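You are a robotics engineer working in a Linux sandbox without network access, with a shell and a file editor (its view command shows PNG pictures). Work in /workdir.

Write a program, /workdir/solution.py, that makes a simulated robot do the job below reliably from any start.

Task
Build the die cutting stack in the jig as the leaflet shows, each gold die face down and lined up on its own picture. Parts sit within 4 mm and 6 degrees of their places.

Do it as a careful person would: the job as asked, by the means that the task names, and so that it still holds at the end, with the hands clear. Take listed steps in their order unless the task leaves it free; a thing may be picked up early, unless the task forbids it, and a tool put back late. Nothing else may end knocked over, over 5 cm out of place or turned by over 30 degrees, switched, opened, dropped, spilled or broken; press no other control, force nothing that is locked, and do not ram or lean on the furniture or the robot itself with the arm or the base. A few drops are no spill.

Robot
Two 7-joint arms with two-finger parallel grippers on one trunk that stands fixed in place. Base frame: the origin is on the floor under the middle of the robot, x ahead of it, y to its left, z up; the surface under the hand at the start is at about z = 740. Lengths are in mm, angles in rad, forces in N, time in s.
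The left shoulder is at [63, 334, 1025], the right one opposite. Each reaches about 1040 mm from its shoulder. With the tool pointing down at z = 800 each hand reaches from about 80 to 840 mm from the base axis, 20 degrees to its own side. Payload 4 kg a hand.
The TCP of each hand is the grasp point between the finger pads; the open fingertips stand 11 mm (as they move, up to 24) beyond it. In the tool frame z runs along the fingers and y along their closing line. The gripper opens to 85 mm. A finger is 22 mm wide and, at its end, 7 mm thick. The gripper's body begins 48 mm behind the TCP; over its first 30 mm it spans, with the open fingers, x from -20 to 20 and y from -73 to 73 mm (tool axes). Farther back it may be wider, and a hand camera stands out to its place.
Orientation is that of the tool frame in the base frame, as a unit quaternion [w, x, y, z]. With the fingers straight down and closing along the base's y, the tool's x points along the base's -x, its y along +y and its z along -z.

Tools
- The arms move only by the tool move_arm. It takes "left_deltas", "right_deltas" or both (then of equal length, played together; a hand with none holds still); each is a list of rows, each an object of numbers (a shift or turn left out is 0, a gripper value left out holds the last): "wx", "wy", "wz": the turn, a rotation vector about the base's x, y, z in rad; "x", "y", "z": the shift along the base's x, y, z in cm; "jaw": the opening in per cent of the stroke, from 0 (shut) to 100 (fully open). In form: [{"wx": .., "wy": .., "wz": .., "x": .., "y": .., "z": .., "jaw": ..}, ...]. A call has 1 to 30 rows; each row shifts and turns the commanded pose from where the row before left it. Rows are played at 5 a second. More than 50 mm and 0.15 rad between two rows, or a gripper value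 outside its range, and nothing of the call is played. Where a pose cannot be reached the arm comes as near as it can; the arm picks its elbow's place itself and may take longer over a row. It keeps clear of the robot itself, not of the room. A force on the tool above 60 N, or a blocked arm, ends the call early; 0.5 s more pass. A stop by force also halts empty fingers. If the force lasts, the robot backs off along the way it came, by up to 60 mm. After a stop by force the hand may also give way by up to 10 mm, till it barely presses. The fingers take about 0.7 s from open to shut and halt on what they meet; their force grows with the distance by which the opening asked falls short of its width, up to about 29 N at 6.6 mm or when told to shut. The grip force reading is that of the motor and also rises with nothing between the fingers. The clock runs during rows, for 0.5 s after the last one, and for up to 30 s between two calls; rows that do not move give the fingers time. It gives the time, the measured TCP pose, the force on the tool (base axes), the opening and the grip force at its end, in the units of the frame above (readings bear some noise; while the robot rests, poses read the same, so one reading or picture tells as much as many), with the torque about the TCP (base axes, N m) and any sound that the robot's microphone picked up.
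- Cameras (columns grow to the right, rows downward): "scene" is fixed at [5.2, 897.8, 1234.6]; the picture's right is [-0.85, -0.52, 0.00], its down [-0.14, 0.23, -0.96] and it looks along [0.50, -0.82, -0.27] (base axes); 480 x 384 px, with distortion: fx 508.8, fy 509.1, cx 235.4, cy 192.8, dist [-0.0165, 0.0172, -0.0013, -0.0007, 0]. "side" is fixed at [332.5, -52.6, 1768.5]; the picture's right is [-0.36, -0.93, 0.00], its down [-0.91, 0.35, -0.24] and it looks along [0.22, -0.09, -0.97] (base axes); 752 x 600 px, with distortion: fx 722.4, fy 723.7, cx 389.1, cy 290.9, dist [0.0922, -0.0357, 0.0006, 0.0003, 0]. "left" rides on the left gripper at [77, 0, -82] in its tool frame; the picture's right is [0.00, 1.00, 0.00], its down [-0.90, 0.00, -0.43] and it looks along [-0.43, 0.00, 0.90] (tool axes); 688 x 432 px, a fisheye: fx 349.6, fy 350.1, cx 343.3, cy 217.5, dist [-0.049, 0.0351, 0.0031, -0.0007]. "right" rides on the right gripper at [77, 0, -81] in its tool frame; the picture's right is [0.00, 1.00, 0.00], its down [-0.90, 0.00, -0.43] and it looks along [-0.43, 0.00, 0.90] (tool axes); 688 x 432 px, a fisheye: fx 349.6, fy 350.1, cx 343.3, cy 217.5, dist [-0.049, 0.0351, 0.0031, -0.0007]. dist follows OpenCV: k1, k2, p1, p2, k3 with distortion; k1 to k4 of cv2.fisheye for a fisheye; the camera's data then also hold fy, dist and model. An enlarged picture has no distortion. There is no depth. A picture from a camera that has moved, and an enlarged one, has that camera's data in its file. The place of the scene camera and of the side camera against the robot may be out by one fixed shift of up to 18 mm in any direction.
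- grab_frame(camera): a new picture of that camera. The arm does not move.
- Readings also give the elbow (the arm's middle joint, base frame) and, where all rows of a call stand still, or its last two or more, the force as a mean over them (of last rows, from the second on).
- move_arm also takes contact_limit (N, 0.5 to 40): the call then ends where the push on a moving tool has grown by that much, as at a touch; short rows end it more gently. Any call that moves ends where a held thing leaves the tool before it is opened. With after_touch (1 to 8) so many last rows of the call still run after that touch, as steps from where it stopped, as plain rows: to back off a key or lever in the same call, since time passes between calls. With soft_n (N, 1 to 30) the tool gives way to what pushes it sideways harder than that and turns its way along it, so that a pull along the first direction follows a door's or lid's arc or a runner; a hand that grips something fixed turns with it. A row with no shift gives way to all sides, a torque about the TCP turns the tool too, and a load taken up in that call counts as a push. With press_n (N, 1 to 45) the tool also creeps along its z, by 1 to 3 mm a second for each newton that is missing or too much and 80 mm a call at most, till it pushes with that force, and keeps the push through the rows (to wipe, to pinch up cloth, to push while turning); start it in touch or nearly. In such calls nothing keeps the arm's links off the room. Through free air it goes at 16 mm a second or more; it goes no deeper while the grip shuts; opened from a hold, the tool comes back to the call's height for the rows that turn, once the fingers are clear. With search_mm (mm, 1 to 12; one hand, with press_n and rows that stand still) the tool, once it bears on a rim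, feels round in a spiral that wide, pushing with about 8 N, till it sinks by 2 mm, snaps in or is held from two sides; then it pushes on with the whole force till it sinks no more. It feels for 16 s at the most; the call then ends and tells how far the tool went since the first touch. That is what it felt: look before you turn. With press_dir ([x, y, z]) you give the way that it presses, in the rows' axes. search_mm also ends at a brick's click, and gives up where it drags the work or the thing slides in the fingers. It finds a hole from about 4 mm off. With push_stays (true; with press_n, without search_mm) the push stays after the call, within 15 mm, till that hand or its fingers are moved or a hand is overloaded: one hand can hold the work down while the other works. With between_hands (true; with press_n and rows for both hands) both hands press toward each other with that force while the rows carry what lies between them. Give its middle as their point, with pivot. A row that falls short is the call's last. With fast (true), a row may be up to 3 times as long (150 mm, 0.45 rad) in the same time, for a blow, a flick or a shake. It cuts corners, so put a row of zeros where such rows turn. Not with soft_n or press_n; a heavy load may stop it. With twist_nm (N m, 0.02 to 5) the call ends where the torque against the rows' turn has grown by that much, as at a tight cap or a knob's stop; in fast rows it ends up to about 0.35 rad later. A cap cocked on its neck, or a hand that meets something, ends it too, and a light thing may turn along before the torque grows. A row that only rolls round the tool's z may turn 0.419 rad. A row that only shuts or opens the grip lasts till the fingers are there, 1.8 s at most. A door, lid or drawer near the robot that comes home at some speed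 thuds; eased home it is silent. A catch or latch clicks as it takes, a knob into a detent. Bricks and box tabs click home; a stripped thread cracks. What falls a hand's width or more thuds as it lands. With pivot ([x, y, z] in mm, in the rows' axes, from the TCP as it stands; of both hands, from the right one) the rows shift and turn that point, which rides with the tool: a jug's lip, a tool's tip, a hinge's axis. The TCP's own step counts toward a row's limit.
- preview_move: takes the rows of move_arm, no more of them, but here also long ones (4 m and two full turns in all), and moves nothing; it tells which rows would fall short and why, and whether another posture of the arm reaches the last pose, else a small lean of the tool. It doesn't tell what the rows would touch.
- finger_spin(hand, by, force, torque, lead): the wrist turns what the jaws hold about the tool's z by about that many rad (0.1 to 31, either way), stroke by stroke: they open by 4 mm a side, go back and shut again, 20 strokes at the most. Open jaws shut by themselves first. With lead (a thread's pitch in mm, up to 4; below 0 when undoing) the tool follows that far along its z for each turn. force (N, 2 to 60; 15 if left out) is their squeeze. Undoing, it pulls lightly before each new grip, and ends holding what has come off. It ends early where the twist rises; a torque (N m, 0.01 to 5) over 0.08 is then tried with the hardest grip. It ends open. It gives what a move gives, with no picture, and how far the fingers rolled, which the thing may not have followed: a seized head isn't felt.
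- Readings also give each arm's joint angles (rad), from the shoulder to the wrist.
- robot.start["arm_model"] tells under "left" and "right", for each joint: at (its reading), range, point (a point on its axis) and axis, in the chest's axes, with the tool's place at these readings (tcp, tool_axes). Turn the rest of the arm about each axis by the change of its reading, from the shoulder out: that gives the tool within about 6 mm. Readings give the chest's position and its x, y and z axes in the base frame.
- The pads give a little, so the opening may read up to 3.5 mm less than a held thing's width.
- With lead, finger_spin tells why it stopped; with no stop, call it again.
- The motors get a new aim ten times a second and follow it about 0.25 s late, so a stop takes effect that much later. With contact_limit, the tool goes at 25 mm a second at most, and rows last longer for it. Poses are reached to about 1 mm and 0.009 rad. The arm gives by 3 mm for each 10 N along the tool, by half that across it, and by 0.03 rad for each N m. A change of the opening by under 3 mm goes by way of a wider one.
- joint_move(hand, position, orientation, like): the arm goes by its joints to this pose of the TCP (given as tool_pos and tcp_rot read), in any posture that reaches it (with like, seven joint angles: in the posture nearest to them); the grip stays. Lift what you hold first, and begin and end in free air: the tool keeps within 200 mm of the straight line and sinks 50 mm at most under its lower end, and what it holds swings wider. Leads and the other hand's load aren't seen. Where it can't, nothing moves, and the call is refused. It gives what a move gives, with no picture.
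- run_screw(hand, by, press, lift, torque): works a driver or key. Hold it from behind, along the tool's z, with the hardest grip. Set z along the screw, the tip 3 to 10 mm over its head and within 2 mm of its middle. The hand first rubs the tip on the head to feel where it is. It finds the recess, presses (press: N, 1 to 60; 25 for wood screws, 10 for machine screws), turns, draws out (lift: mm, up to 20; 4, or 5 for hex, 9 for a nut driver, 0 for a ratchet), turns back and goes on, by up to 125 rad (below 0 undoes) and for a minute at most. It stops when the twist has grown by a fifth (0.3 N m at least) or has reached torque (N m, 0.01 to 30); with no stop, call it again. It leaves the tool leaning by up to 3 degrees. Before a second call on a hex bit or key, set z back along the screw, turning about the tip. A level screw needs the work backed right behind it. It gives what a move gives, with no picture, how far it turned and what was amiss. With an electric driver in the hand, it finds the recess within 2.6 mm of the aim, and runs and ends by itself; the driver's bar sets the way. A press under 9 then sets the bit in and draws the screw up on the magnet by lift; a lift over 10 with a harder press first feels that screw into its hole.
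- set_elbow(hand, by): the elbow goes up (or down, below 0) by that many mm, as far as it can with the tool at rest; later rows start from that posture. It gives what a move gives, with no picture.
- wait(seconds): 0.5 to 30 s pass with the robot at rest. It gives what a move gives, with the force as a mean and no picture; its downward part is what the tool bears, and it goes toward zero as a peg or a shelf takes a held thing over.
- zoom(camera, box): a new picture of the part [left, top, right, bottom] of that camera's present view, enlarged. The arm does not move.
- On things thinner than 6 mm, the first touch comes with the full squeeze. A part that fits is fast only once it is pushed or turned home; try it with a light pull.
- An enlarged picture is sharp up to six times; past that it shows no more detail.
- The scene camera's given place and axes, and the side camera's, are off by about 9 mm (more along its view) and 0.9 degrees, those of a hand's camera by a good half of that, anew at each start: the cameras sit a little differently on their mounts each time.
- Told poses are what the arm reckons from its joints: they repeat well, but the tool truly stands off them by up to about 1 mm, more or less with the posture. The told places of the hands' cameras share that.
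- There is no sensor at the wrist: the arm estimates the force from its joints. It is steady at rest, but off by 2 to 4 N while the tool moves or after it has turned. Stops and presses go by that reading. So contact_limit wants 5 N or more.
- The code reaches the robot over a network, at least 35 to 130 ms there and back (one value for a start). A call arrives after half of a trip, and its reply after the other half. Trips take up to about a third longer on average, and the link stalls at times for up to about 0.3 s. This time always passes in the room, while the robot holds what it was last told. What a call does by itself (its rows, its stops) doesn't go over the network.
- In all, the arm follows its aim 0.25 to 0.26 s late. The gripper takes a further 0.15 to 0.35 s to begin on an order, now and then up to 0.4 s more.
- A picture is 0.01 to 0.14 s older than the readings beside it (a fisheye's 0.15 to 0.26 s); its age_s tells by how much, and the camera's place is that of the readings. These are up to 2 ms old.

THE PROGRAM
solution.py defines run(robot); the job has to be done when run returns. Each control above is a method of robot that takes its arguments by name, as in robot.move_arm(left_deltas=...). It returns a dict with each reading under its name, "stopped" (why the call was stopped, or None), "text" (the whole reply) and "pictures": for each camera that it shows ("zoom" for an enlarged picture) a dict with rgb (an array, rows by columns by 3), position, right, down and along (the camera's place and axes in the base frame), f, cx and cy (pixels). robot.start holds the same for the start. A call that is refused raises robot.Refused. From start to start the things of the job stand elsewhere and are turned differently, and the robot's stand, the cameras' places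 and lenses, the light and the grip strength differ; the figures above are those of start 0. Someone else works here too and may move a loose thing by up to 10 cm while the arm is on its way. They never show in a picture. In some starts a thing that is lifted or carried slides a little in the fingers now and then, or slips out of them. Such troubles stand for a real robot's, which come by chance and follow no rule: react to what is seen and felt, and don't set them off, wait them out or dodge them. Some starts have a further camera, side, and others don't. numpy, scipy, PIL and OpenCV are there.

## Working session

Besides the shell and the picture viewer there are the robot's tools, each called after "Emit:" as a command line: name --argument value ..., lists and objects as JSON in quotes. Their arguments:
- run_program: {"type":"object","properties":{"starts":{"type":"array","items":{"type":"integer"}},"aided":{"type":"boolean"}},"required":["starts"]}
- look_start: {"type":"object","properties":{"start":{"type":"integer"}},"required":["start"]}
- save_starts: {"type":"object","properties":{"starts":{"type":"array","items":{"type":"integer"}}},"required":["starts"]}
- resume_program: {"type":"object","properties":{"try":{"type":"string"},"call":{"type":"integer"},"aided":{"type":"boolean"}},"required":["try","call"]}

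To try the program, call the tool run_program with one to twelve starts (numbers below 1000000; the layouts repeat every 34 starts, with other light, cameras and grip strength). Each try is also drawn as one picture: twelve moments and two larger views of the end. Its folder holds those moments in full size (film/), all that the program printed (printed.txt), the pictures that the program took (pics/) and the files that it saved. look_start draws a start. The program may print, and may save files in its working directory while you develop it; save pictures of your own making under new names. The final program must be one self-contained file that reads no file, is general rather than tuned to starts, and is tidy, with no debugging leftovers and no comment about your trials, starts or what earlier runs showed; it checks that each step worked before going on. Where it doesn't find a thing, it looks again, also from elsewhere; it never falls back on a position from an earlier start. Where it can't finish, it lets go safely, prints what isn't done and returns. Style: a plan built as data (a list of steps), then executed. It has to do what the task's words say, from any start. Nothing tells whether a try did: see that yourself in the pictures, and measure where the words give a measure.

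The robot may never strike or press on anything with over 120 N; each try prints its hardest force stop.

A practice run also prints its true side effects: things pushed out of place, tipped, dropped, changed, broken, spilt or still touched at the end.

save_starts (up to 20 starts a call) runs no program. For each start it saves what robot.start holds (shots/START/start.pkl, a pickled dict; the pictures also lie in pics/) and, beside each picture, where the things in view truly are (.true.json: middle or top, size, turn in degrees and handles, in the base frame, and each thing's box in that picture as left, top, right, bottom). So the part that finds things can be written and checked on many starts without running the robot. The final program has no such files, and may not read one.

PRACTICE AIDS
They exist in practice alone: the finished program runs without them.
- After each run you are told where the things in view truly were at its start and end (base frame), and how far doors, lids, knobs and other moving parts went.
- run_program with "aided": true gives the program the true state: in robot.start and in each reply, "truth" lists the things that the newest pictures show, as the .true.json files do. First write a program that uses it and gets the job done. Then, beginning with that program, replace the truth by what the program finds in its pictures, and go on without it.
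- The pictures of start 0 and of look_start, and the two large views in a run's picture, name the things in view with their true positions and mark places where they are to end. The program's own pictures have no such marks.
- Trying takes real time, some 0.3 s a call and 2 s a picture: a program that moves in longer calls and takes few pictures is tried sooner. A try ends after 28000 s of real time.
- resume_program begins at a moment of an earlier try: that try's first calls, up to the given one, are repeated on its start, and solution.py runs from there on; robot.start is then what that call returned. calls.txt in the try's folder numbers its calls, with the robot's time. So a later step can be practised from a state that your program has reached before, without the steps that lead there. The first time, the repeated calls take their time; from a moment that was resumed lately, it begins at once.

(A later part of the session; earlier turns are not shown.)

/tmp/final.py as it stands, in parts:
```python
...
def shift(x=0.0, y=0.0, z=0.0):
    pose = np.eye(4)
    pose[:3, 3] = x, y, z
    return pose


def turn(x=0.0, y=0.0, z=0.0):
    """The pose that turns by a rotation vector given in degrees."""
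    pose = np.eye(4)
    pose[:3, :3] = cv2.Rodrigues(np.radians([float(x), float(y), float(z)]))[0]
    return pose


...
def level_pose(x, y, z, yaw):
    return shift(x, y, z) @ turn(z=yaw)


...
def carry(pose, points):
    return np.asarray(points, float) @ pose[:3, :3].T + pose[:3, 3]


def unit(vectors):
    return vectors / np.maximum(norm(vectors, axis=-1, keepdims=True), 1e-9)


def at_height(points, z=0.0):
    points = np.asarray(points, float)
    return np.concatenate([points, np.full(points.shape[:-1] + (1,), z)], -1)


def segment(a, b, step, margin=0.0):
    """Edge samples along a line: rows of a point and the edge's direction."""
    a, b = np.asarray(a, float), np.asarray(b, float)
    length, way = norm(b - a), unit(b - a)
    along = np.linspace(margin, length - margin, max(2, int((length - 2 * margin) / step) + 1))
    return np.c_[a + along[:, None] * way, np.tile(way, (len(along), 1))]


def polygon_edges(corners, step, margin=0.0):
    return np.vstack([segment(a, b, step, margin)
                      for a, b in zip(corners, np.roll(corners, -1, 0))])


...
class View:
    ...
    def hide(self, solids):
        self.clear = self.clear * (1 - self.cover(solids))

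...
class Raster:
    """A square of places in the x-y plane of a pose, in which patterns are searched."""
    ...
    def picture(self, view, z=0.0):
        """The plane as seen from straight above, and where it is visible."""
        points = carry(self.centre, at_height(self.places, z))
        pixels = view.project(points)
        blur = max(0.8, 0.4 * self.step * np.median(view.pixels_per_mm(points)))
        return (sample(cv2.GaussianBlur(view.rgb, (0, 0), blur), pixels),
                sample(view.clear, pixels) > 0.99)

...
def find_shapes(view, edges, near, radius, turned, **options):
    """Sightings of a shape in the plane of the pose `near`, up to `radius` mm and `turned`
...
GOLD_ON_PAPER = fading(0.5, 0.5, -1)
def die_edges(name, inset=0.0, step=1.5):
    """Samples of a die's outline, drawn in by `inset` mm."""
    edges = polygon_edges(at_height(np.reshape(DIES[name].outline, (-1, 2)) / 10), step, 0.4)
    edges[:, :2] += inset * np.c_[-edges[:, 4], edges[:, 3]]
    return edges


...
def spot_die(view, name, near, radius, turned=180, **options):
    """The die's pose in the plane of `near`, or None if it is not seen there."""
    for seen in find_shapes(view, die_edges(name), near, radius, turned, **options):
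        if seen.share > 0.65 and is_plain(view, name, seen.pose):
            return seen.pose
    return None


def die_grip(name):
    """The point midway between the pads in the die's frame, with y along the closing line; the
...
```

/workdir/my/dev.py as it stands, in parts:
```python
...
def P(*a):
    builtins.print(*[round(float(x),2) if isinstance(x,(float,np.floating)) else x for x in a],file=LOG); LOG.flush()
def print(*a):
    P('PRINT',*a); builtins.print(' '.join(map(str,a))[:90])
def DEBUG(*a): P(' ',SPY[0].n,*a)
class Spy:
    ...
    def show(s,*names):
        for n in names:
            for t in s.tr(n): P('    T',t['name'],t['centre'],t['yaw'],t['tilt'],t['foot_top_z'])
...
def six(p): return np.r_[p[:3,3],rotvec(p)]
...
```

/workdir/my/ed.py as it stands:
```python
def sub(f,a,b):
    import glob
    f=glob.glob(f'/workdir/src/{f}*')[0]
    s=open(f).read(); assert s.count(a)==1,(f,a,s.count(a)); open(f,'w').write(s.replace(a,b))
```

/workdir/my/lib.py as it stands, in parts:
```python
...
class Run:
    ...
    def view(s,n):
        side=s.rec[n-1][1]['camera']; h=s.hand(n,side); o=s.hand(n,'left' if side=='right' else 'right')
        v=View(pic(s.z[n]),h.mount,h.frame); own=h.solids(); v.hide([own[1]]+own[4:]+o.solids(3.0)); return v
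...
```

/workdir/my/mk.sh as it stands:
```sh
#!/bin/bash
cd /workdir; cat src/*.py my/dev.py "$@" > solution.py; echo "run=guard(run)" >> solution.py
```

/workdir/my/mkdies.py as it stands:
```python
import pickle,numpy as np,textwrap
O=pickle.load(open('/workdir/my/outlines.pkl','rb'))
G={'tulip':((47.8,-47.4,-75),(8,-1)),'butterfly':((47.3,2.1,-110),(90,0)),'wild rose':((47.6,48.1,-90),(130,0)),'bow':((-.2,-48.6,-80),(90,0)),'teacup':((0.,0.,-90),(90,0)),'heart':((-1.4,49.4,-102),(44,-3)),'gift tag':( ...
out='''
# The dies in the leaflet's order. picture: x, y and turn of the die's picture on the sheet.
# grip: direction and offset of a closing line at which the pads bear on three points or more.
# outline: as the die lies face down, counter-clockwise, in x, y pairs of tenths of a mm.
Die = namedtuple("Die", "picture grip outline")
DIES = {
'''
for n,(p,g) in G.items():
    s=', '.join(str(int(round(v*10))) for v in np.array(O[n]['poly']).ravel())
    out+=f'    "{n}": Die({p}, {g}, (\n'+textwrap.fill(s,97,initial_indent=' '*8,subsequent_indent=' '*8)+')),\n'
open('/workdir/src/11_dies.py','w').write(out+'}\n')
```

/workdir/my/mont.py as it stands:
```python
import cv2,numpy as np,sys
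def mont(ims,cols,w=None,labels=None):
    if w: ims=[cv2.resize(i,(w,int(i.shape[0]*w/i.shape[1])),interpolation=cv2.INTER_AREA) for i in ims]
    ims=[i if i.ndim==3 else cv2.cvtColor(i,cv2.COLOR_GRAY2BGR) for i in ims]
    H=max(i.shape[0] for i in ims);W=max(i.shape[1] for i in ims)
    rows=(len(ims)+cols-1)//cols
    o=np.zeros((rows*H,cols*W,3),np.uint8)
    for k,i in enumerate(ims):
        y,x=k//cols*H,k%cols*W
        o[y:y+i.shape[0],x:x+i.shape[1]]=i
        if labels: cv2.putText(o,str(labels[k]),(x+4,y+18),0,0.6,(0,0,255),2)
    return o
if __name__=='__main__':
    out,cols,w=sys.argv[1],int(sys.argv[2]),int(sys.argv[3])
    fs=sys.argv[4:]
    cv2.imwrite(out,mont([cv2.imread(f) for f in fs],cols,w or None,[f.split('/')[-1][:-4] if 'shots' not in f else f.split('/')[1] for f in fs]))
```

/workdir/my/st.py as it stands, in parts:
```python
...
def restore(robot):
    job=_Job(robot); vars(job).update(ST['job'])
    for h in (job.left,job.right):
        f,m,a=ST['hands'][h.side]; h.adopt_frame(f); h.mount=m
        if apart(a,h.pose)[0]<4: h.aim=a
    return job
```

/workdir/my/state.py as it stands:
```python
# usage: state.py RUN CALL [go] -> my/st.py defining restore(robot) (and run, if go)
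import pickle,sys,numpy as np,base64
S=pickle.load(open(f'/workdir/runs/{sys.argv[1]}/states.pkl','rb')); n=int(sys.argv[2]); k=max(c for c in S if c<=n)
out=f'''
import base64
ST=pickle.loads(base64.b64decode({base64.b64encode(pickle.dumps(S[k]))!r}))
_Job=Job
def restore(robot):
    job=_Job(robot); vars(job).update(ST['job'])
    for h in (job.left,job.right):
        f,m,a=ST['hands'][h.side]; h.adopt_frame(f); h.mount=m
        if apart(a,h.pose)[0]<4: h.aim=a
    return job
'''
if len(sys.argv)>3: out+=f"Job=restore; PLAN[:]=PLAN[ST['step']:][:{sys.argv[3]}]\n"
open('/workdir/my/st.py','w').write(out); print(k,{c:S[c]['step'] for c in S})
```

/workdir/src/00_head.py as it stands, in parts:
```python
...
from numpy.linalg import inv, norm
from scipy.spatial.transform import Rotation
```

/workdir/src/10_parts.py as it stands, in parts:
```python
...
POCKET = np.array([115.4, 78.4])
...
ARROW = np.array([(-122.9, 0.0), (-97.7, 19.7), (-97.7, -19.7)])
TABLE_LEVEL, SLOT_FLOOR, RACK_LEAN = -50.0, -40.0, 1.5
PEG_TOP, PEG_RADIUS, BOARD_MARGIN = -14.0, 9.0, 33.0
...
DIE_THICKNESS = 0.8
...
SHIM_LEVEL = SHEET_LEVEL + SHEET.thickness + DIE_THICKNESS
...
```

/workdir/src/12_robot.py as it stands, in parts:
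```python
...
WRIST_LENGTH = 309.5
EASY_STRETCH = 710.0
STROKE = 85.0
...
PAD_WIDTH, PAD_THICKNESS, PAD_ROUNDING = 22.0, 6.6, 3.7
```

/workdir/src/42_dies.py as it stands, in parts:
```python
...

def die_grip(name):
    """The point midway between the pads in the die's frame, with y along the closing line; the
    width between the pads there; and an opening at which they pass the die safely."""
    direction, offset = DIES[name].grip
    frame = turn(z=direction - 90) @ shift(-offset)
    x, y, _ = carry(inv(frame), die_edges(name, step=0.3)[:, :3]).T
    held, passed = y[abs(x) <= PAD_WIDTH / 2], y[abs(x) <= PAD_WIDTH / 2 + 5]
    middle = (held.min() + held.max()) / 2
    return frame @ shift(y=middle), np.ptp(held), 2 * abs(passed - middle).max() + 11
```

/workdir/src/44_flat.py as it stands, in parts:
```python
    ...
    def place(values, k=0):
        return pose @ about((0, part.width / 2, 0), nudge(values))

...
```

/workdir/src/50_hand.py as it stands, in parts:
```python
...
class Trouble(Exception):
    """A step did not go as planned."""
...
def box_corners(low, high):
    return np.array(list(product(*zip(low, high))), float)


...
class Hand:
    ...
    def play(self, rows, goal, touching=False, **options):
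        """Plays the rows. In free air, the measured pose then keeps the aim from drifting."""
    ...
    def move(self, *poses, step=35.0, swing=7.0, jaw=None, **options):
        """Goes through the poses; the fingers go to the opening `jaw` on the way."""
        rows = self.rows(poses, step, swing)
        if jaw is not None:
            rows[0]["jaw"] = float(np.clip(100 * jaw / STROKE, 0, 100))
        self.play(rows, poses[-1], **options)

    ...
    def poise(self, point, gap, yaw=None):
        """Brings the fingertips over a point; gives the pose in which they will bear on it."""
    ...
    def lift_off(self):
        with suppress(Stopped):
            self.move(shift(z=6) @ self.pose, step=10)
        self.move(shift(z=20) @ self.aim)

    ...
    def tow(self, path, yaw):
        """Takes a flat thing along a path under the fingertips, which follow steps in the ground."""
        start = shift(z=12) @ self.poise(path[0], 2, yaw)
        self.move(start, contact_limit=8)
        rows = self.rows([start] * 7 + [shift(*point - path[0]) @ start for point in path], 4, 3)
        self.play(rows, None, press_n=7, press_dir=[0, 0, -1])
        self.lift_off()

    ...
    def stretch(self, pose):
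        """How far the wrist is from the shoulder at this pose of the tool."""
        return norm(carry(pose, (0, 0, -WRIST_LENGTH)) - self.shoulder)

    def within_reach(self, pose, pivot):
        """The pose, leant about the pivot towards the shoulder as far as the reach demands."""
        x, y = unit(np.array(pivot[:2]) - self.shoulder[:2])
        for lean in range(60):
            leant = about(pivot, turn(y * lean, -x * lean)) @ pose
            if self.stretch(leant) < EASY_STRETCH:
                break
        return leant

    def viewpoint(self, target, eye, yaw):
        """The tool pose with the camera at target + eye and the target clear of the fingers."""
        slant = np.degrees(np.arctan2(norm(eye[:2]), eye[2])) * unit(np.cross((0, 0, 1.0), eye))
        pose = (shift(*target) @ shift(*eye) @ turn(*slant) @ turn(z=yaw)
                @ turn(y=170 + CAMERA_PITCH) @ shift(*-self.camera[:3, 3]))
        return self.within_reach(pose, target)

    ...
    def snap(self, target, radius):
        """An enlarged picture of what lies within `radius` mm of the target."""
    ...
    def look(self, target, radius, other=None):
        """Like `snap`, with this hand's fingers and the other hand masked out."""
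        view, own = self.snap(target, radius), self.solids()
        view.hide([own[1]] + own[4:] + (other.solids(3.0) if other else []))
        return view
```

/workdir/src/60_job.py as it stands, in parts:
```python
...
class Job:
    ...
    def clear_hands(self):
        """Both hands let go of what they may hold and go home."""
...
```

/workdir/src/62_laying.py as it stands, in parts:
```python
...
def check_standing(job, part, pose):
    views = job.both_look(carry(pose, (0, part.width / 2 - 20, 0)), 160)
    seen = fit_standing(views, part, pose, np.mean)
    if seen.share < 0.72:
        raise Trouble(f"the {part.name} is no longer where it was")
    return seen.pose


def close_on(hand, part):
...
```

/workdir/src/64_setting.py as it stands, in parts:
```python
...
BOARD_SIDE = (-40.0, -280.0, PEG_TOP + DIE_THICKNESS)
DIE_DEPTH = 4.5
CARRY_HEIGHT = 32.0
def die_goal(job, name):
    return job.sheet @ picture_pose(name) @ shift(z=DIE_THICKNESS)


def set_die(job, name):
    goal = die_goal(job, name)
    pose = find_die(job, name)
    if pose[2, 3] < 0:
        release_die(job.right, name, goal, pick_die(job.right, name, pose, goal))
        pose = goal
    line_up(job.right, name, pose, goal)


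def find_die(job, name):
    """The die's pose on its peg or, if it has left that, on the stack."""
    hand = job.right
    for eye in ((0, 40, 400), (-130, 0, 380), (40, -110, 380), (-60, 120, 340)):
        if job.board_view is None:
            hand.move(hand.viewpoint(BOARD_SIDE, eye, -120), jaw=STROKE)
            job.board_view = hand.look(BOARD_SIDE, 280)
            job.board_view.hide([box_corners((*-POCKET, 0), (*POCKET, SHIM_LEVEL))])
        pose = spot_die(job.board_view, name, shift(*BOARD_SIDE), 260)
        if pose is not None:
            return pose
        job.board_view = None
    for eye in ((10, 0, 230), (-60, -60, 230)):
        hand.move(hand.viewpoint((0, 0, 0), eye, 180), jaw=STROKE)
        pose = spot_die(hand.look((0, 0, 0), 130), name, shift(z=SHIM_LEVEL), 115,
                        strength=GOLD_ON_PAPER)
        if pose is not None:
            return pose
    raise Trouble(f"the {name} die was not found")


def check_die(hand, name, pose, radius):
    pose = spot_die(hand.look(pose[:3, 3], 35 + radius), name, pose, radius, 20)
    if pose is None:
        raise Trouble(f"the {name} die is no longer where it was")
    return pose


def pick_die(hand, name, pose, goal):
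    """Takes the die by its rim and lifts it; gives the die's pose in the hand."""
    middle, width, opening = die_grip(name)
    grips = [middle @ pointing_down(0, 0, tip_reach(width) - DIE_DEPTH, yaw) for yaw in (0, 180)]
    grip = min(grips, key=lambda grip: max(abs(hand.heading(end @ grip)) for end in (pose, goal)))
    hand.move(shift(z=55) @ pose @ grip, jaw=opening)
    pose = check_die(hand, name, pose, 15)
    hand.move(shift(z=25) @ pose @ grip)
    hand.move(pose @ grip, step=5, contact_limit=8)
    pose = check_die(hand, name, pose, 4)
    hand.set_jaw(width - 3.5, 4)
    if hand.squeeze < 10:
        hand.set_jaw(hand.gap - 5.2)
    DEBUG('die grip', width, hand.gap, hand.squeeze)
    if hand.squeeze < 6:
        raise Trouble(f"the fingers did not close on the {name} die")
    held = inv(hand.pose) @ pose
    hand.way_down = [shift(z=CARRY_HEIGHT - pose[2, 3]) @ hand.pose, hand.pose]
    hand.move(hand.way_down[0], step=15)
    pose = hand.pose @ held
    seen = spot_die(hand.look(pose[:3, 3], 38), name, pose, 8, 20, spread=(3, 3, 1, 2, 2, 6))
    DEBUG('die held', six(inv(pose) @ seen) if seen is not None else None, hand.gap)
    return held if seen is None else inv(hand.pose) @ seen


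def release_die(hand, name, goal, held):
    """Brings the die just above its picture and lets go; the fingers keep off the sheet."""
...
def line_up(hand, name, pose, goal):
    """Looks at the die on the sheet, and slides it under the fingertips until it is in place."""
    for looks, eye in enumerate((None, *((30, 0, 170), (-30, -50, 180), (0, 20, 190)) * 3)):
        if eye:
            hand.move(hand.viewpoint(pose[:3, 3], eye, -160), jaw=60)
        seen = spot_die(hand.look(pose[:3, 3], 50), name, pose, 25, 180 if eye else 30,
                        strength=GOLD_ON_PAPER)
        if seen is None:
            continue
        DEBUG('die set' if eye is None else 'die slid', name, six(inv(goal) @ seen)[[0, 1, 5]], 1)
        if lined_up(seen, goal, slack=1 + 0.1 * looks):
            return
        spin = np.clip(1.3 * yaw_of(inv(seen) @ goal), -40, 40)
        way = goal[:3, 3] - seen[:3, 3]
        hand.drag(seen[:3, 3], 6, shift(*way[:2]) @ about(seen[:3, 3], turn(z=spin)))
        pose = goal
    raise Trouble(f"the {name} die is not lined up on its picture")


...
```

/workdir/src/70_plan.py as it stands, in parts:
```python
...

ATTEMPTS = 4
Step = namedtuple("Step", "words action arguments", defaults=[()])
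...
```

```bash
cd /workdir && cat > my/t.py <<'EOF'
from lib import *
R=Run('030_start54'); v=R.view(260); r=Raster(shift(-40,-200,-46),300,1.0); im,_=r.picture(v); im=np.ascontiguousarray(im[...,::-1].astype(np.uint8))
for x in range(-300,260,50): cv2.line(im,(x+340,0),(x+340,600),(255,0,0),1); cv2.putText(im,str(x),(x+342,12),0,.4,(0,0,255))
for y in range(-450,100,50): cv2.line(im,(0,y+500),(600,y+500),(255,0,0),1); cv2.putText(im,str(y),(2,y+498),0,.4,(0,0,255))
cv2.imwrite('my/o.png',im)
EOF
python3 my/t.py
```

```text
(no output)
```

View /workdir/my/o.png

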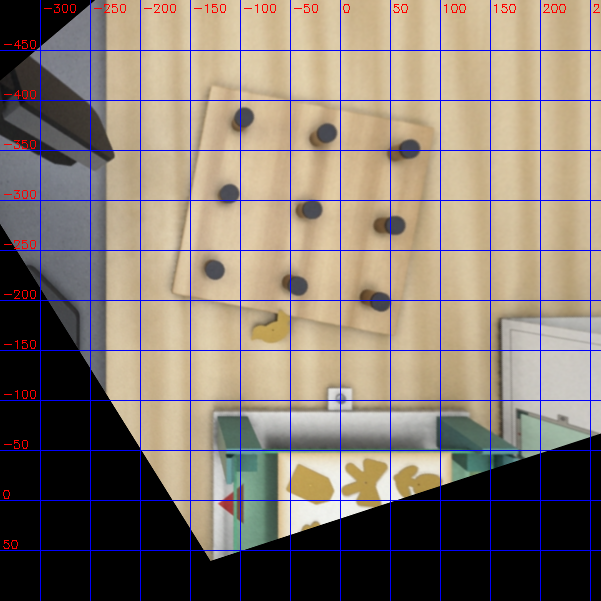

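```bash
cd /workdir && python3 - <<'EOF'
s=open('my/mkdies.py').read()
s=s.replace("out='''\n", "B={'tulip':0,'butterfly':180,'wild rose':-39,'bow':0,'teacup':180,'heart':0,'gift tag':0,'oak leaf':180,'bluebird':-3}\nout='''\n",1)
s=s.replace("# outline: as","# end_grip: direction of a closing line at which the die can be held by one end alone.\n# outline: as").replace('"picture grip outline"','"picture grip end_grip outline"').replace("{g}, (\\n","{g}, {B[n]}, (\\n")
open('my/mkdies.py','w').write(s)
EOF
python3 my/mkdies.py; cat > src/66_fetching.py <<'EOF'


# ---------------------------------------------------------------- fetching a fallen die

def table_edge(hand):
    """A pose on the table's edge in front of the jig, with x pointing onto the table."""
    near, line = shift(-220, -40, TABLE_LEVEL), segment((0, -90, 0), (0, 90, 0), 3.0)
    for eye in ((10, 0, 260), (20, -60, 300)):
        hand.move(hand.viewpoint(near[:3, 3], eye, 180), jaw=STROKE)
        seen = find_shapes(hand.look(near[:3, 3], 150), line, near, 60, 5, reaches=(4, 2, 1, 1))[0]
        DEBUG('edge', six(seen.pose), seen.share)
        if seen.share > 0.8:
            return seen.pose @ shift(y=near[1, 3] - seen.pose[1, 3])
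    raise Trouble("the table's edge was not found")


def obstacles(job, name, start):
    """Points on the outlines of what stands in the way of a die that lies at `start`."""
    waiting = list(DIES)[list(DIES).index(name) + 1:]
    outlines = [carry(find_die(job, other), die_edges(other)[:, :3]) for other in waiting]
    pegs = np.array(list(job.pegs.values()), np.float32)
    outlines += [pegs + carry(turn(z=angle), (PEG_RADIUS, 0, 0)) for angle in range(0, 360, 30)]
    outlines += [polygon_edges(at_height(JIG_FOOT), 4.0)[:, :3]]
    centre, size, angle = cv2.minAreaRect(pegs[:, :2].copy())
    board = cv2.boxPoints((centre, np.add(size, 2 * BOARD_MARGIN), angle))
    if cv2.pointPolygonTest(board, start[:2].tolist(), False) < 0:
        outlines += [polygon_edges(at_height(board), 4.0)[:, :3]]
    return np.vstack(outlines)


def clearest_way(start, end, outlines):
    """A short path that keeps off the outlines; its last leg runs along the table's edge."""
    tree = KDTree(outlines[:, :2])

    def cost(path):
        legs = np.linspace(path[:-1], path[1:], 50)[..., :2]
        crowding = np.maximum(0, 30 - tree.query(legs)[0])
        return ((1 + crowding ** 3 / 10) * norm(legs[1] - legs[0], axis=-1)).sum()

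    bends = (start + (x, y, 0) for x, y in product(range(-144, 145, 12), repeat=2))
    return min((np.array([start, bend, end - (0, y, 0), end])
                for bend in bends if bend[0] > end[0] for y in range(0, 450, 15)), key=cost)


def slide_over_edge(job, name, pose):
    """The fingers cannot take a die that lies flat, so it is slid until one end stands out over
    the table's edge. Gives its pose there and the grip for that end."""
    hand, direction = job.right, DIES[name].end_grip
    outlines, edge = obstacles(job, name, pose[:3, 3]), table_edge(hand)
    moments = cv2.moments(die_edges(name)[:, :2].astype(np.float32))
    centroid = shift(moments["m10"] / moments["m00"], moments["m01"] / moments["m00"])
    near, over = (edge @ level_pose(inside, 0, DIE_THICKNESS, 90 - direction) @ inv(centroid)
                  for inside in (28, 4.5))
    path = clearest_way(pose[:3, 3], np.r_[near[:2, 3], pose[2, 3]], outlines)
    DEBUG('path', path.ravel())
    hand.tow(path, -90)
    pose = line_up(hand, name, line_up(hand, name, near, near), over)
    return pose, (direction, (inv(edge) @ pose)[0, 3] + 1.5 + PAD_WIDTH / 2)
EOF
cat > my/t.py <<'EOF'
import sys; sys.path.insert(0,'my')
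from ed import sub
sub('00', "from scipy.spatial.transform", "from scipy.spatial import KDTree\nfrom scipy.spatial.transform")
sub('10', "TABLE_LEVEL, SLOT", "JIG_FOOT = np.array([(128, 91), (-128, 91), (-128, -91), (0, -115), (128, -91)])\nTABLE_LEVEL, SLOT")
sub('42', """def die_grip(name):""", """def die_grip(name, direction, offset):""")
sub('42', """    direction, offset = DIES[name].grip
""", "")
s=open('src/64_setting.py').read(); a=s.index('def set_die('); b=s.index('def check_die(')
s=s[:a]+'''def set_die(job, name):
    goal, grip = die_goal(job, name), DIES[name].grip
    pose = find_die(job, name)
    if pose[2, 3] < PEG_TOP - 10:
        pose, grip = slide_over_edge(job, name, pose)
    if pose[2, 3] < 0:
        release_die(job.right, name, goal, pick_die(job.right, name, pose, grip, goal))
        pose = goal
    line_up(job.right, name, pose, goal)


def find_die(job, name):
    """The die's pose on its peg or, if it has left that, where it has fallen."""
    hand = job.right
    for eye in ((0, 40, 400), (-130, 0, 380), (40, -110, 380), (-60, 120, 340)):
        if job.board_view is None:
            hand.move(hand.viewpoint(BOARD_SIDE, eye, -120), jaw=STROKE)
            job.board_view = hand.look(BOARD_SIDE, 280)
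            job.board_view.hide([STACK])
        pose = spot_die(job.board_view, name, shift(*BOARD_SIDE), 260)
        if pose is not None:
            job.pegs[name] = pose[:3, 3]
            return pose
        job.board_view = None
    return find_fallen(hand, name)


def find_fallen(hand, name):
    """Looks for the die on the stack, then on the table and the die board."""
    for x, y in ((10, 0), (-60, -60), (30, -100)):
        hand.move(hand.viewpoint((0, 0, 0), (x, y, 230), 180), jaw=STROKE)
        pose = spot_die(hand.look((0, 0, 0), 130), name, shift(z=SHIM_LEVEL), 115,
                        strength=GOLD_ON_PAPER)
        if pose is None:
            hand.move(hand.viewpoint(BESIDE_JIG, (x, y, 400), -120))
            view = hand.look(BESIDE_JIG, 280)
            view.hide([STACK])
            pose = spot_die(view, name, shift(*BESIDE_JIG), 290, spread=(4, 4, 3, 15, 15, 6))
        if pose is not None:
            return pose
    raise Trouble(f"the {name} die was not found")


'''+s[b:]; open('src/64_setting.py','w').write(s)
sub('64', "DIE_DEPTH = 4.5", "BESIDE_JIG = (-50.0, -230.0, TABLE_LEVEL + 4)\nSTACK = box_corners((*-POCKET, 0), (*POCKET, SHIM_LEVEL))\nDIE_DEPTH = 4.5")
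sub('64', "def pick_die(hand, name, pose, goal):", "def pick_die(hand, name, pose, closing_line, goal):")
sub('64', "die_grip(name)", "die_grip(name, *closing_line)")
sub('64', '''    """Looks at the die on the sheet, and slides it under the fingertips until it is in place."""
''', '''    """Slides the die under the fingertips until it is seen at its goal; gives its pose then."""
    strength = GOLD_ON_PAPER if goal[2, 3] > 0 else colour_change
''')
sub('64', """180 if eye else 30,
                        strength=GOLD_ON_PAPER)""", """180 if eye else 30,
                        strength=strength)""")
sub('64', """looks):
            return
""", """looks):
            return seen
""")
sub('70', "ATTEMPTS = 4", "ATTEMPTS = 5")
EOF
python3 my/t.py; python3 my/state.py 030_start54 248 1; cat > my/e12.py <<'EOF'
_restore=Job
def Job(robot):
    job=_restore(robot)
    if not job.pegs:
        for n,p in zip(('wild rose','butterfly','tulip','heart','teacup','bow','bluebird','oak leaf','gift tag'),PEGS): job.pegs[n]=carry(inv(job.right.frame),(*p,777))
    job.clear_hands(); return job
PEGS=[(531,-435),(657,-263),(517,-364),(604,-418),(504,-294),(593,-349),(686,-405),(579,-279),(673,-334)]
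ATTEMPTS=2
EOF
my/mk.sh my/st.py my/e12.py
```

```text
238 {0: 0, 32: 1, 59: 2, 64: 3, 68: 4, 95: 5, 105: 6, 121: 7, 136: 8, 150: 9, 164: 10, 178: 11, 192: 12, 215: 13, 238: 14, 256: 14, 276: 14, 296: 14}
```

Emit:
resume_program --try "030_start54" --call 248 --aided true

```text
start 54: the program ran to its end; ended at 602 s after 76 calls; force stops 0; side effects: none; picture: runs/037_start54/film.png
truly, at the start (base frame, mm): green cutting plate middle [698.0, 213.0, 827.0], turned -90.0 degrees; garden topper sheet middle [698.0, 163.0, 826.0], turned -90.0 degrees; wild rose die middle [531.0, -435.0, 776.0], turned -54.0 degrees; butterfly die middle [657.0, -263.0, 776.0], turned -129.0 degrees; tulip die middle [517.0, -364.0, 776.0], turned -54.0 degrees; heart die middle [604.0, -418.0, 776.0], turned -106.0 degrees; teacup die middle [504.0, -294.0, 776.0], turned -44.0 degrees; bow die middle [593.0, -349.0, 776.0], turned -94.0 degrees; bluebird die middle [686.0, -405.0, 776.0], turned -59.0 degrees; oak leaf die middle [579.0, -279.0, 776.0], turned -74.0 degrees; gift tag die middle [673.0, -334.0, 776.0], turned -89.0 degrees; milky shim middle [698.0, 263.0, 827.0], turned -90.0 degrees; green cutting plate middle [698.0, 313.0, 827.0], turned -90.0 degrees; die board middle [595.0, -349.0, 758.0], turned -79.0 degrees
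truly, at the end (base frame, mm): green cutting plate middle [633.0, -59.0, 792.0], turned -90.0 degrees; garden topper sheet middle [634.0, -59.0, 793.0], turned -90.0 degrees; wild rose die middle [680.0, -12.0, 794.0], turned -93.0 degrees; butterfly die middle [680.0, -58.0, 794.0], turned -110.0 degrees; tulip die middle [679.0, -108.0, 794.0], turned -73.0 degrees; heart die middle [631.0, -10.0, 794.0], turned -103.0 degrees; teacup die middle [634.0, -60.0, 794.0], turned -91.0 degrees; bow die middle [632.0, -109.0, 794.0], turned -80.0 degrees; bluebird die middle [565.0, -227.0, 744.0], turned 134.0 degrees; oak leaf die middle [585.0, -57.0, 794.0], turned -124.0 degrees; gift tag die middle [587.0, -106.0, 794.0], turned -65.0 degrees; milky shim middle [697.0, 260.0, 827.0], turned 90.0 degrees; green cutting plate middle [697.0, 311.0, 827.0], turned -90.0 degrees; die board middle [594.0, -350.0, 758.0], turned -79.0 degrees; ink cube middle [548.0, -660.0, 750.0], turned -100.0 degrees
Trying to set the bluebird die on its picture: the right hand fell short by 8 mm, 6 deg
Trying to set the bluebird die on its picture: the right hand fell short by 7 mm, 6 deg
Not done: set the bluebird die on its picture
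```

```bash
cd /workdir && cat > my/calls.py <<'EOF'
# usage: calls.py RUN a b [name]
from lib import *
rec=pickle.load(open(glob.glob(f'runs/{sys.argv[1]}*')[0]+'/rec.pkl','rb')); side='right'
for n in range(int(sys.argv[2]),min(len(rec),int(sys.argv[3]))+1):
    k,kw,r=rec[n-1]
    if k=='zoom':
        if len(sys.argv)>4: print(n,'zoom',[(t['centre'],t['yaw'],t['tilt']) for t in r.get('truth',[]) if sys.argv[4] in t['name']])
    else: print(n,k[:5],len(kw.get('right_deltas',[])),[a for a in kw if 'deltas' not in a][:1],r['time_s'],r[side+'_tool_pos'],r[side+'_contact_force'],r[side+'_finger_gap'],r[side+'_gripper_force'],(r['stopped'] or '')[:60])
EOF
grep -v "spot" runs/037_start54/log.txt | cut -c1-220; python3 my/calls.py 037 20 34 bird; python3 - <<'EOF'
import pickle
rec=pickle.load(open('runs/037_start54/rec.pkl','rb'))
for k,kw,r in rec[:36]:
    if 'press_n' in kw: print(r['right_tcp_rot'],r['right_ft_torque'])
EOF
```

```text
STEP 10 set the bluebird die on its picture 452.4 1.15
  24 edge [-234.82  -93.08  -50.      0.      0.      0.05] 1.0
  24 path [ -68.06 -170.35  -45.61  -68.06 -158.35  -45.61 -207.12  -84.28  -45.61 -207.12  -39.28  -45.61]
  NOTE 35 right hand out of reach, approached as far as the arm can :: row 4 (row 4: joint 4 at its end (1 is at the shoulder); short by 8.0 mm and 0.087 rad)
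PRINT Trying to set the bluebird die on its picture: the right hand fell short by 8 mm, 6 deg
STEP 43 set the bluebird die on its picture 527.7 12.39
  57 edge [-234.76  -86.15  -50.      0.      0.      0.05] 1.0
  57 path [ -67.66 -168.51  -45.66  -67.66 -156.51  -45.66 -207.06  -84.27  -45.66 -207.06  -39.27  -45.66]
  NOTE 68 right hand out of reach, approached as far as the arm can :: row 4 (row 4: joint 4 at its end (1 is at the shoulder); short by 8.0 mm and 0.087 rad)
PRINT Trying to set the bluebird die on its picture: the right hand fell short by 7 mm, 6 deg
PRINT Not done: set the bluebird die on its picture
END 76
20 zoom [([565.0, -230.0, 745.0], 134.0, 18)]
21 move_ 11 [] 472.5 [560.7, -336.5, 1045.2] [-0.5, 0.0, -1.4] 84.8 0.1 
22 zoom [([565.0, -230.0, 745.0], 134.0, 18)]
23 move_ 12 [] 476.6 [364.2, -98.2, 901.9] [-0.6, -0.6, 0.0] 84.8 0.1 
24 zoom [([565.0, -230.0, 745.0], 134.0, 18)]
25 move_ 15 [] 483.6 [565.4, -230.2, 875.0] [-0.2, -0.7, -1.3] 2.4 0.1 
26 move_ 5 ['contact_limit'] 488.3 [565.1, -230.1, 780.9] [0.4, 1.7, -0.3] 2.4 0.0 
27 move_ 30 ['press_n'] 494.8 [504.6, -187.2, 764.3] [4.3, -2.0, 8.2] 2.8 0.1 
28 move_ 30 ['press_n'] 501.4 [424.4, -117.2, 764.2] [0.3, -1.4, 5.7] 2.4 0.0 
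29 move_ 6 ['press_n'] 503.1 [425.1, -103.1, 764.2] [1.4, -2.8, 6.9] 2.4 0.1 
30 move_ 3 [] 504.3 [425.0, -101.4, 767.6] [-0.3, 0.6, 0.2] 2.4 0.1 
31 move_ 3 [] 505.4 [425.0, -101.3, 787.9] [-0.1, 1.0, -0.3] 2.4 0.0 
32 zoom [([565.0, -229.0, 745.0], 134.0, 17)]
33 move_ 13 [] 508.9 [386.7, -116.0, 821.2] [-0.5, 2.1, -1.0] 60.1 0.0 
34 zoom [([565.0, -229.0, 745.0], 134.0, 17)]
[0.003, 0.706, 0.708, 0.003] [0.07, -0.1, 0.03]
[0.0, 0.705, 0.709, -0.001] [-0.16, -0.2, -0.15]
[0.001, 0.706, 0.708, 0.0] [-0.07, -0.35, -0.06]
```

```bash
cd /workdir && cat > my/t.py <<'EOF'
import sys; sys.path.insert(0,'my')
from ed import sub
sub('12', "EASY_STRETCH = 710.0", "LEAST_STRETCH, EASY_STRETCH = 270.0, 710.0")
sub('50', '''        """The pose, leant about the pivot towards the shoulder as far as the reach demands."""
        x, y = unit(np.array(pivot[:2]) - self.shoulder[:2])
''', '''        """The pose, leant about the pivot to or from the shoulder as far as the reach demands."""
        x, y = unit(pivot[:2] - self.shoulder[:2]) * np.sign(self.stretch(pose) - LEAST_STRETCH)
''')
sub('50', "if self.stretch(leant) < EASY_STRETCH:", "if LEAST_STRETCH < self.stretch(leant) < EASY_STRETCH:")
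EOF
python3 my/t.py; python3 my/state.py 021_start6 110 1; cat > my/e12.py <<'EOF'
_restore=Job
def Job(robot):
    job=_restore(robot)
    for n,p in PEGS.items(): job.pegs[n]=carry(inv(job.right.frame),(*p,777))
    job.clear_hands(); return job
PEGS={'tulip':(552,-360)}
ATTEMPTS=1
EOF
my/mk.sh my/st.py my/e12.py
```

```text
106 {0: 0, 32: 1, 65: 2, 98: 3, 106: 4, 123: 5, 138: 6, 153: 7, 168: 8, 183: 9, 198: 10, 213: 11, 228: 12, 244: 13}
```

Emit:
resume_program --try "025_start6" --call 122 --aided true

```text
start 6: the program ran to its end; ended at 275 s after 30 calls; force stops 0; side effects: none; picture: runs/038_start6/film.png
truly, at the start (base frame, mm): green cutting plate middle [649.0, 234.0, 827.0], turned -63.0 degrees; garden topper sheet middle [672.0, 189.0, 826.0], turned -63.0 degrees; wild rose die middle [541.0, -431.0, 776.0], turned -74.0 degrees; butterfly die middle [718.0, -311.0, 776.0], turned -149.0 degrees; tulip die middle [552.0, -360.0, 776.0], turned -74.0 degrees; heart die middle [616.0, -440.0, 776.0], turned -126.0 degrees; teacup die middle [563.0, -289.0, 776.0], turned -64.0 degrees; bow die middle [629.0, -371.0, 776.0], turned -114.0 degrees; bluebird die middle [697.0, -455.0, 776.0], turned -79.0 degrees; oak leaf die middle [639.0, -300.0, 776.0], turned -94.0 degrees; gift tag die middle [709.0, -383.0, 776.0], turned -109.0 degrees; milky shim middle [627.0, 278.0, 827.0], turned -63.0 degrees; green cutting plate middle [605.0, 323.0, 827.0], turned -63.0 degrees; plate rack middle [639.0, 254.0, 759.0], turned -63.0 degrees; die board middle [630.0, -371.0, 758.0], turned -99.0 degrees
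truly, at the end (base frame, mm): green cutting plate middle [633.0, -59.0, 792.0], turned -90.0 degrees; garden topper sheet middle [633.0, -59.0, 793.0], turned -90.0 degrees; wild rose die middle [541.0, -431.0, 776.0], turned -74.0 degrees; butterfly die middle [718.0, -311.0, 776.0], turned -149.0 degrees; tulip die middle [493.0, -210.0, 740.0], turned -74.0 degrees; heart die middle [616.0, -440.0, 776.0], turned -126.0 degrees; teacup die middle [563.0, -289.0, 776.0], turned -64.0 degrees; bow die middle [629.0, -371.0, 776.0], turned -114.0 degrees; bluebird die middle [697.0, -455.0, 776.0], turned -79.0 degrees; oak leaf die middle [639.0, -300.0, 776.0], turned -94.0 degrees; gift tag die middle [709.0, -383.0, 776.0], turned -109.0 degrees; milky shim middle [627.0, 278.0, 827.0], turned -63.0 degrees; green cutting plate middle [605.0, 323.0, 827.0], turned -63.0 degrees; die board middle [630.0, -371.0, 758.0], turned -99.0 degrees; ink cube middle [548.0, -660.0, 750.0], turned -100.0 degrees; plate rack middle [639.0, 254.0, 759.0], turned -63.0 degrees
Trying to lay the topper sheet: no topper sheet was found in the rack
Not done: lay the topper sheet
```

```bash
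cd /workdir && echo 'PLAN[:]=[Step("tulip",set_die,("tulip",))]' >> my/e12.py; my/mk.sh my/st.py my/e12.py
```

```text
(no output)
```

Emit:
resume_program --try "025_start6" --call 122 --aided true

```text
start 6: the program ran to its end; ended at 487 s after 148 calls; force stops 0; side effects: none; picture: runs/039_start6/film.png
truly, at the start (base frame, mm): green cutting plate middle [649.0, 234.0, 827.0], turned -63.0 degrees; garden topper sheet middle [672.0, 189.0, 826.0], turned -63.0 degrees; wild rose die middle [541.0, -431.0, 776.0], turned -74.0 degrees; butterfly die middle [718.0, -311.0, 776.0], turned -149.0 degrees; tulip die middle [552.0, -360.0, 776.0], turned -74.0 degrees; heart die middle [616.0, -440.0, 776.0], turned -126.0 degrees; teacup die middle [563.0, -289.0, 776.0], turned -64.0 degrees; bow die middle [629.0, -371.0, 776.0], turned -114.0 degrees; bluebird die middle [697.0, -455.0, 776.0], turned -79.0 degrees; oak leaf die middle [639.0, -300.0, 776.0], turned -94.0 degrees; gift tag die middle [709.0, -383.0, 776.0], turned -109.0 degrees; milky shim middle [627.0, 278.0, 827.0], turned -63.0 degrees; green cutting plate middle [605.0, 323.0, 827.0], turned -63.0 degrees; plate rack middle [639.0, 254.0, 759.0], turned -63.0 degrees; die board middle [630.0, -371.0, 758.0], turned -99.0 degrees
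truly, at the end (base frame, mm): green cutting plate middle [633.0, -59.0, 792.0], turned -90.0 degrees; garden topper sheet middle [633.0, -59.0, 793.0], turned -90.0 degrees; wild rose die middle [541.0, -431.0, 776.0], turned -74.0 degrees; butterfly die middle [718.0, -311.0, 776.0], turned -149.0 degrees; tulip die middle [681.0, -107.0, 794.0], turned -75.0 degrees; heart die middle [616.0, -440.0, 776.0], turned -126.0 degrees; teacup die middle [563.0, -289.0, 776.0], turned -64.0 degrees; bow die middle [629.0, -371.0, 776.0], turned -114.0 degrees; bluebird die middle [697.0, -455.0, 776.0], turned -79.0 degrees; oak leaf die middle [639.0, -300.0, 776.0], turned -94.0 degrees; gift tag die middle [709.0, -383.0, 776.0], turned -109.0 degrees; milky shim middle [627.0, 278.0, 827.0], turned -63.0 degrees; green cutting plate middle [605.0, 323.0, 827.0], turned -63.0 degrees; die board middle [630.0, -371.0, 758.0], turned -99.0 degrees; ink cube middle [548.0, -660.0, 750.0], turned -100.0 degrees; plate rack middle [639.0, 254.0, 759.0], turned -63.0 degrees
truly, parts that move: pink kit box lid flap turns from 90 (shut) to 0 (open) degrees: 0 at the start, 0 to 0 on the way, 0 at the end
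The stack is built.
```

```bash
cd /workdir && grep -v "spot" runs/039_start6/log.txt | cut -c1-200; python3 my/calls.py 039 25 90 tulip | grep -E "zoom|press" | head -30
```

```text
STEP 10 tulip 234.9 0.7
  26 edge [-235.3   -95.38  -50.      0.      0.      0.  ] 1.0
  26 path [-140.82 -150.03  -47.56 -140.82 -150.03  -47.56 -206.39  -39.92  -47.56 -206.39  -39.92  -47.56]
  35 die slid tulip [  17.22    6.39 -158.37] 1
  39 drag 40.0 -1.1 -2.87 [-2.4  1.5  7.5]
  44 die slid tulip [   3.35    2.49 -120.32] 1
  48 drag 40.0 -0.9 -1.36 [-1.2  0.5  5.6]
  53 die slid tulip [  0.55   0.02 -86.96] 1
  57 drag 40.0 -0.76 -1.69 [-1.4  0.1  4.6]
  62 die slid tulip [ -0.1   -0.38 -76.66] 1
  66 drag 40.0 -0.48 -0.5 [-1.4 -1.3  6.1]
  71 die slid tulip [ -0.07  -1.27 -60.73] 1
  75 drag 40.0 -0.38 -0.89 [-2.4  0.4  5.8]
  80 die slid tulip [ -0.23  -1.52 -41.03] 1
  84 drag 40.0 -0.72 -0.91 [-2.   0.9  5.3]
  89 die slid tulip [ -0.39  -1.85 -28.19] 1
  93 drag 36.65 -1.48 -0.99 [-1.5 -0.8  6. ]
  98 die slid tulip [ 0.63 -1.35 -7.71] 1
  102 drag 10.02 -0.69 -0.23 [-1.7 -0.6  6.2]
  STOP 104 move_arm stopped in row 3 (right hand): the held thing left the tool; the commanded pose is now the measured one
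  107 die slid tulip [-1.51 -1.65 -4.58] 1
  108 die set tulip [ -1.7  -24.9   -4.58] 1
  112 drag 5.95 -2.06 0.14 [ 0.7 -1.2  5.4]
  117 die slid tulip [-0.51 -1.53 -0.5 ] 1
  123 die grip 24.59 24.8 18.4
  125 die held [ 0.58  0.46  0.49 -1.55  0.08 -0.37] 24.8
  127 at release [-0.56  0.35 -0.23 -0.11 -0.02  0.05] 24.8 19.6
  131 die set tulip [-0.14 -2.76  0.53] 1
  135 drag -0.69 0.33 -0.12 [-1.2  1.8  8. ]
  140 die slid tulip [-0.23  0.39 -0.21] 1
PRINT The stack is built.
END 148
26 zoom [([493.0, -210.0, 740.0], -74.0, 0)]
29 move_ 30 ['press_n'] 286.6 [450.3, -141.9, 763.6] [0.6, -3.5, 6.5] 1.1 0.0 
30 move_ 15 ['press_n'] 290.2 [426.0, -102.2, 763.6] [-0.9, -4.7, 5.9] 1.5 0.1 
33 zoom [([421.0, -82.0, 740.0], -68.0, 0)]
35 zoom [([421.0, -82.0, 740.0], -68.0, 0)]
44 zoom [([425.0, -96.0, 740.0], -30.0, 0)]
53 zoom [([426.0, -98.0, 740.0], 3.0, 0)]
62 zoom [([427.0, -100.0, 740.0], 14.0, 0)]
71 zoom [([428.0, -99.0, 740.0], 30.0, 0)]
80 zoom [([428.0, -99.0, 740.0], 49.0, 0)]
89 zoom [([429.0, -100.0, 740.0], 62.0, 0)]
```

```bash
cd /workdir; cp my/e12.py my/e12_tulip.py; cp my/st.py my/st_tulip.py; python3 my/state.py 030_start54 248 >/dev/null; cat > my/e13.py <<'EOF'
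def run(robot):
    job=restore(robot); h=job.right; job.clear_hands()
    p=np.array([-68.06,-170.35,-45.61])
    def look():
        v=h.snap(p,45); robot.show('bird'); P(h.pose[:3,3]-[0,0,24.5],h.force)
    start=shift(z=12)@h.poise(p,2,-90); h.move(start,contact_limit=8); look()
    h.play([{'x':0.0}]*7,None,press_n=7,press_dir=[0,0,-1]); look()
    for k in range(3):
        h.play([{'y':0.1}]*6,None,press_n=7,press_dir=[0,0,-1]); look()
    h.lift_off(); look()
EOF
my/mk.sh my/st.py my/e13.py
```

```text
(no output)
```

Emit:
resume_program --try "030_start54" --call 248 --aided true

```text
start 54: the program ran to its end; ended at 474 s after 24 calls; force stops 0; side effects: none; picture: runs/040_start54/film.png
truly, at the start (base frame, mm): green cutting plate middle [698.0, 213.0, 827.0], turned -90.0 degrees; garden topper sheet middle [698.0, 163.0, 826.0], turned -90.0 degrees; wild rose die middle [531.0, -435.0, 776.0], turned -54.0 degrees; butterfly die middle [657.0, -263.0, 776.0], turned -129.0 degrees; tulip die middle [517.0, -364.0, 776.0], turned -54.0 degrees; heart die middle [604.0, -418.0, 776.0], turned -106.0 degrees; teacup die middle [504.0, -294.0, 776.0], turned -44.0 degrees; bow die middle [593.0, -349.0, 776.0], turned -94.0 degrees; bluebird die middle [686.0, -405.0, 776.0], turned -59.0 degrees; oak leaf die middle [579.0, -279.0, 776.0], turned -74.0 degrees; gift tag die middle [673.0, -334.0, 776.0], turned -89.0 degrees; milky shim middle [698.0, 263.0, 827.0], turned -90.0 degrees; green cutting plate middle [698.0, 313.0, 827.0], turned -90.0 degrees; die board middle [595.0, -349.0, 758.0], turned -79.0 degrees
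truly, at the end (base frame, mm): green cutting plate middle [633.0, -59.0, 792.0], turned -90.0 degrees; garden topper sheet middle [634.0, -59.0, 793.0], turned -90.0 degrees; wild rose die middle [680.0, -12.0, 794.0], turned -93.0 degrees; butterfly die middle [680.0, -58.0, 794.0], turned -110.0 degrees; tulip die middle [679.0, -108.0, 794.0], turned -73.0 degrees; heart die middle [631.0, -10.0, 794.0], turned -103.0 degrees; teacup die middle [634.0, -60.0, 794.0], turned -91.0 degrees; bow die middle [632.0, -109.0, 794.0], turned -80.0 degrees; bluebird die middle [587.0, -11.0, 794.0], turned -93.0 degrees; oak leaf die middle [585.0, -57.0, 794.0], turned -124.0 degrees; gift tag die middle [587.0, -106.0, 794.0], turned -65.0 degrees; milky shim middle [697.0, 260.0, 827.0], turned 90.0 degrees; green cutting plate middle [697.0, 311.0, 827.0], turned -90.0 degrees; die board middle [594.0, -350.0, 758.0], turned -79.0 degrees; die stack leaflet middle [892.0, -33.0, 873.0], turned -91.0 degrees; ink cube middle [548.0, -660.0, 750.0], turned -100.0 degrees
```

```bash
cd /workdir && cut -c1-150 runs/040_start54/log.txt; python3 my/mont.py my/o.png 4 300 $(ls runs/040_start54/pics/*zoom.png | head -4)
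```

```text
    T bluebird die [587.0, -11.0, 794.0] -93.0 0 [794.0, 794.0]
[ -68.37 -169.81  -33.92] [-0.3  0.6  0.8]
    T bluebird die [587.0, -11.0, 794.0] -93.0 0 [794.0, 794.0]
[ -67.77 -170.31  -50.22] [-2.9  2.2  7.9]
    T bluebird die [587.0, -11.0, 794.0] -93.0 0 [794.0, 794.0]
[ -66.66 -166.61  -50.52] [-0.2 -1.9  7.5]
    T bluebird die [587.0, -11.0, 794.0] -93.0 0 [794.0, 794.0]
[ -66.96 -160.41  -50.52] [ 0.8 -3.3  7.2]
    T bluebird die [587.0, -11.0, 794.0] -93.0 0 [794.0, 794.0]
[ -66.96 -155.01  -50.32] [ 0.5 -4.1  7.1]
    T bluebird die [587.0, -11.0, 794.0] -93.0 0 [794.0, 794.0]
[ -67.65 -152.01  -28.32] [1.  0.9 0.2]
END 24
```

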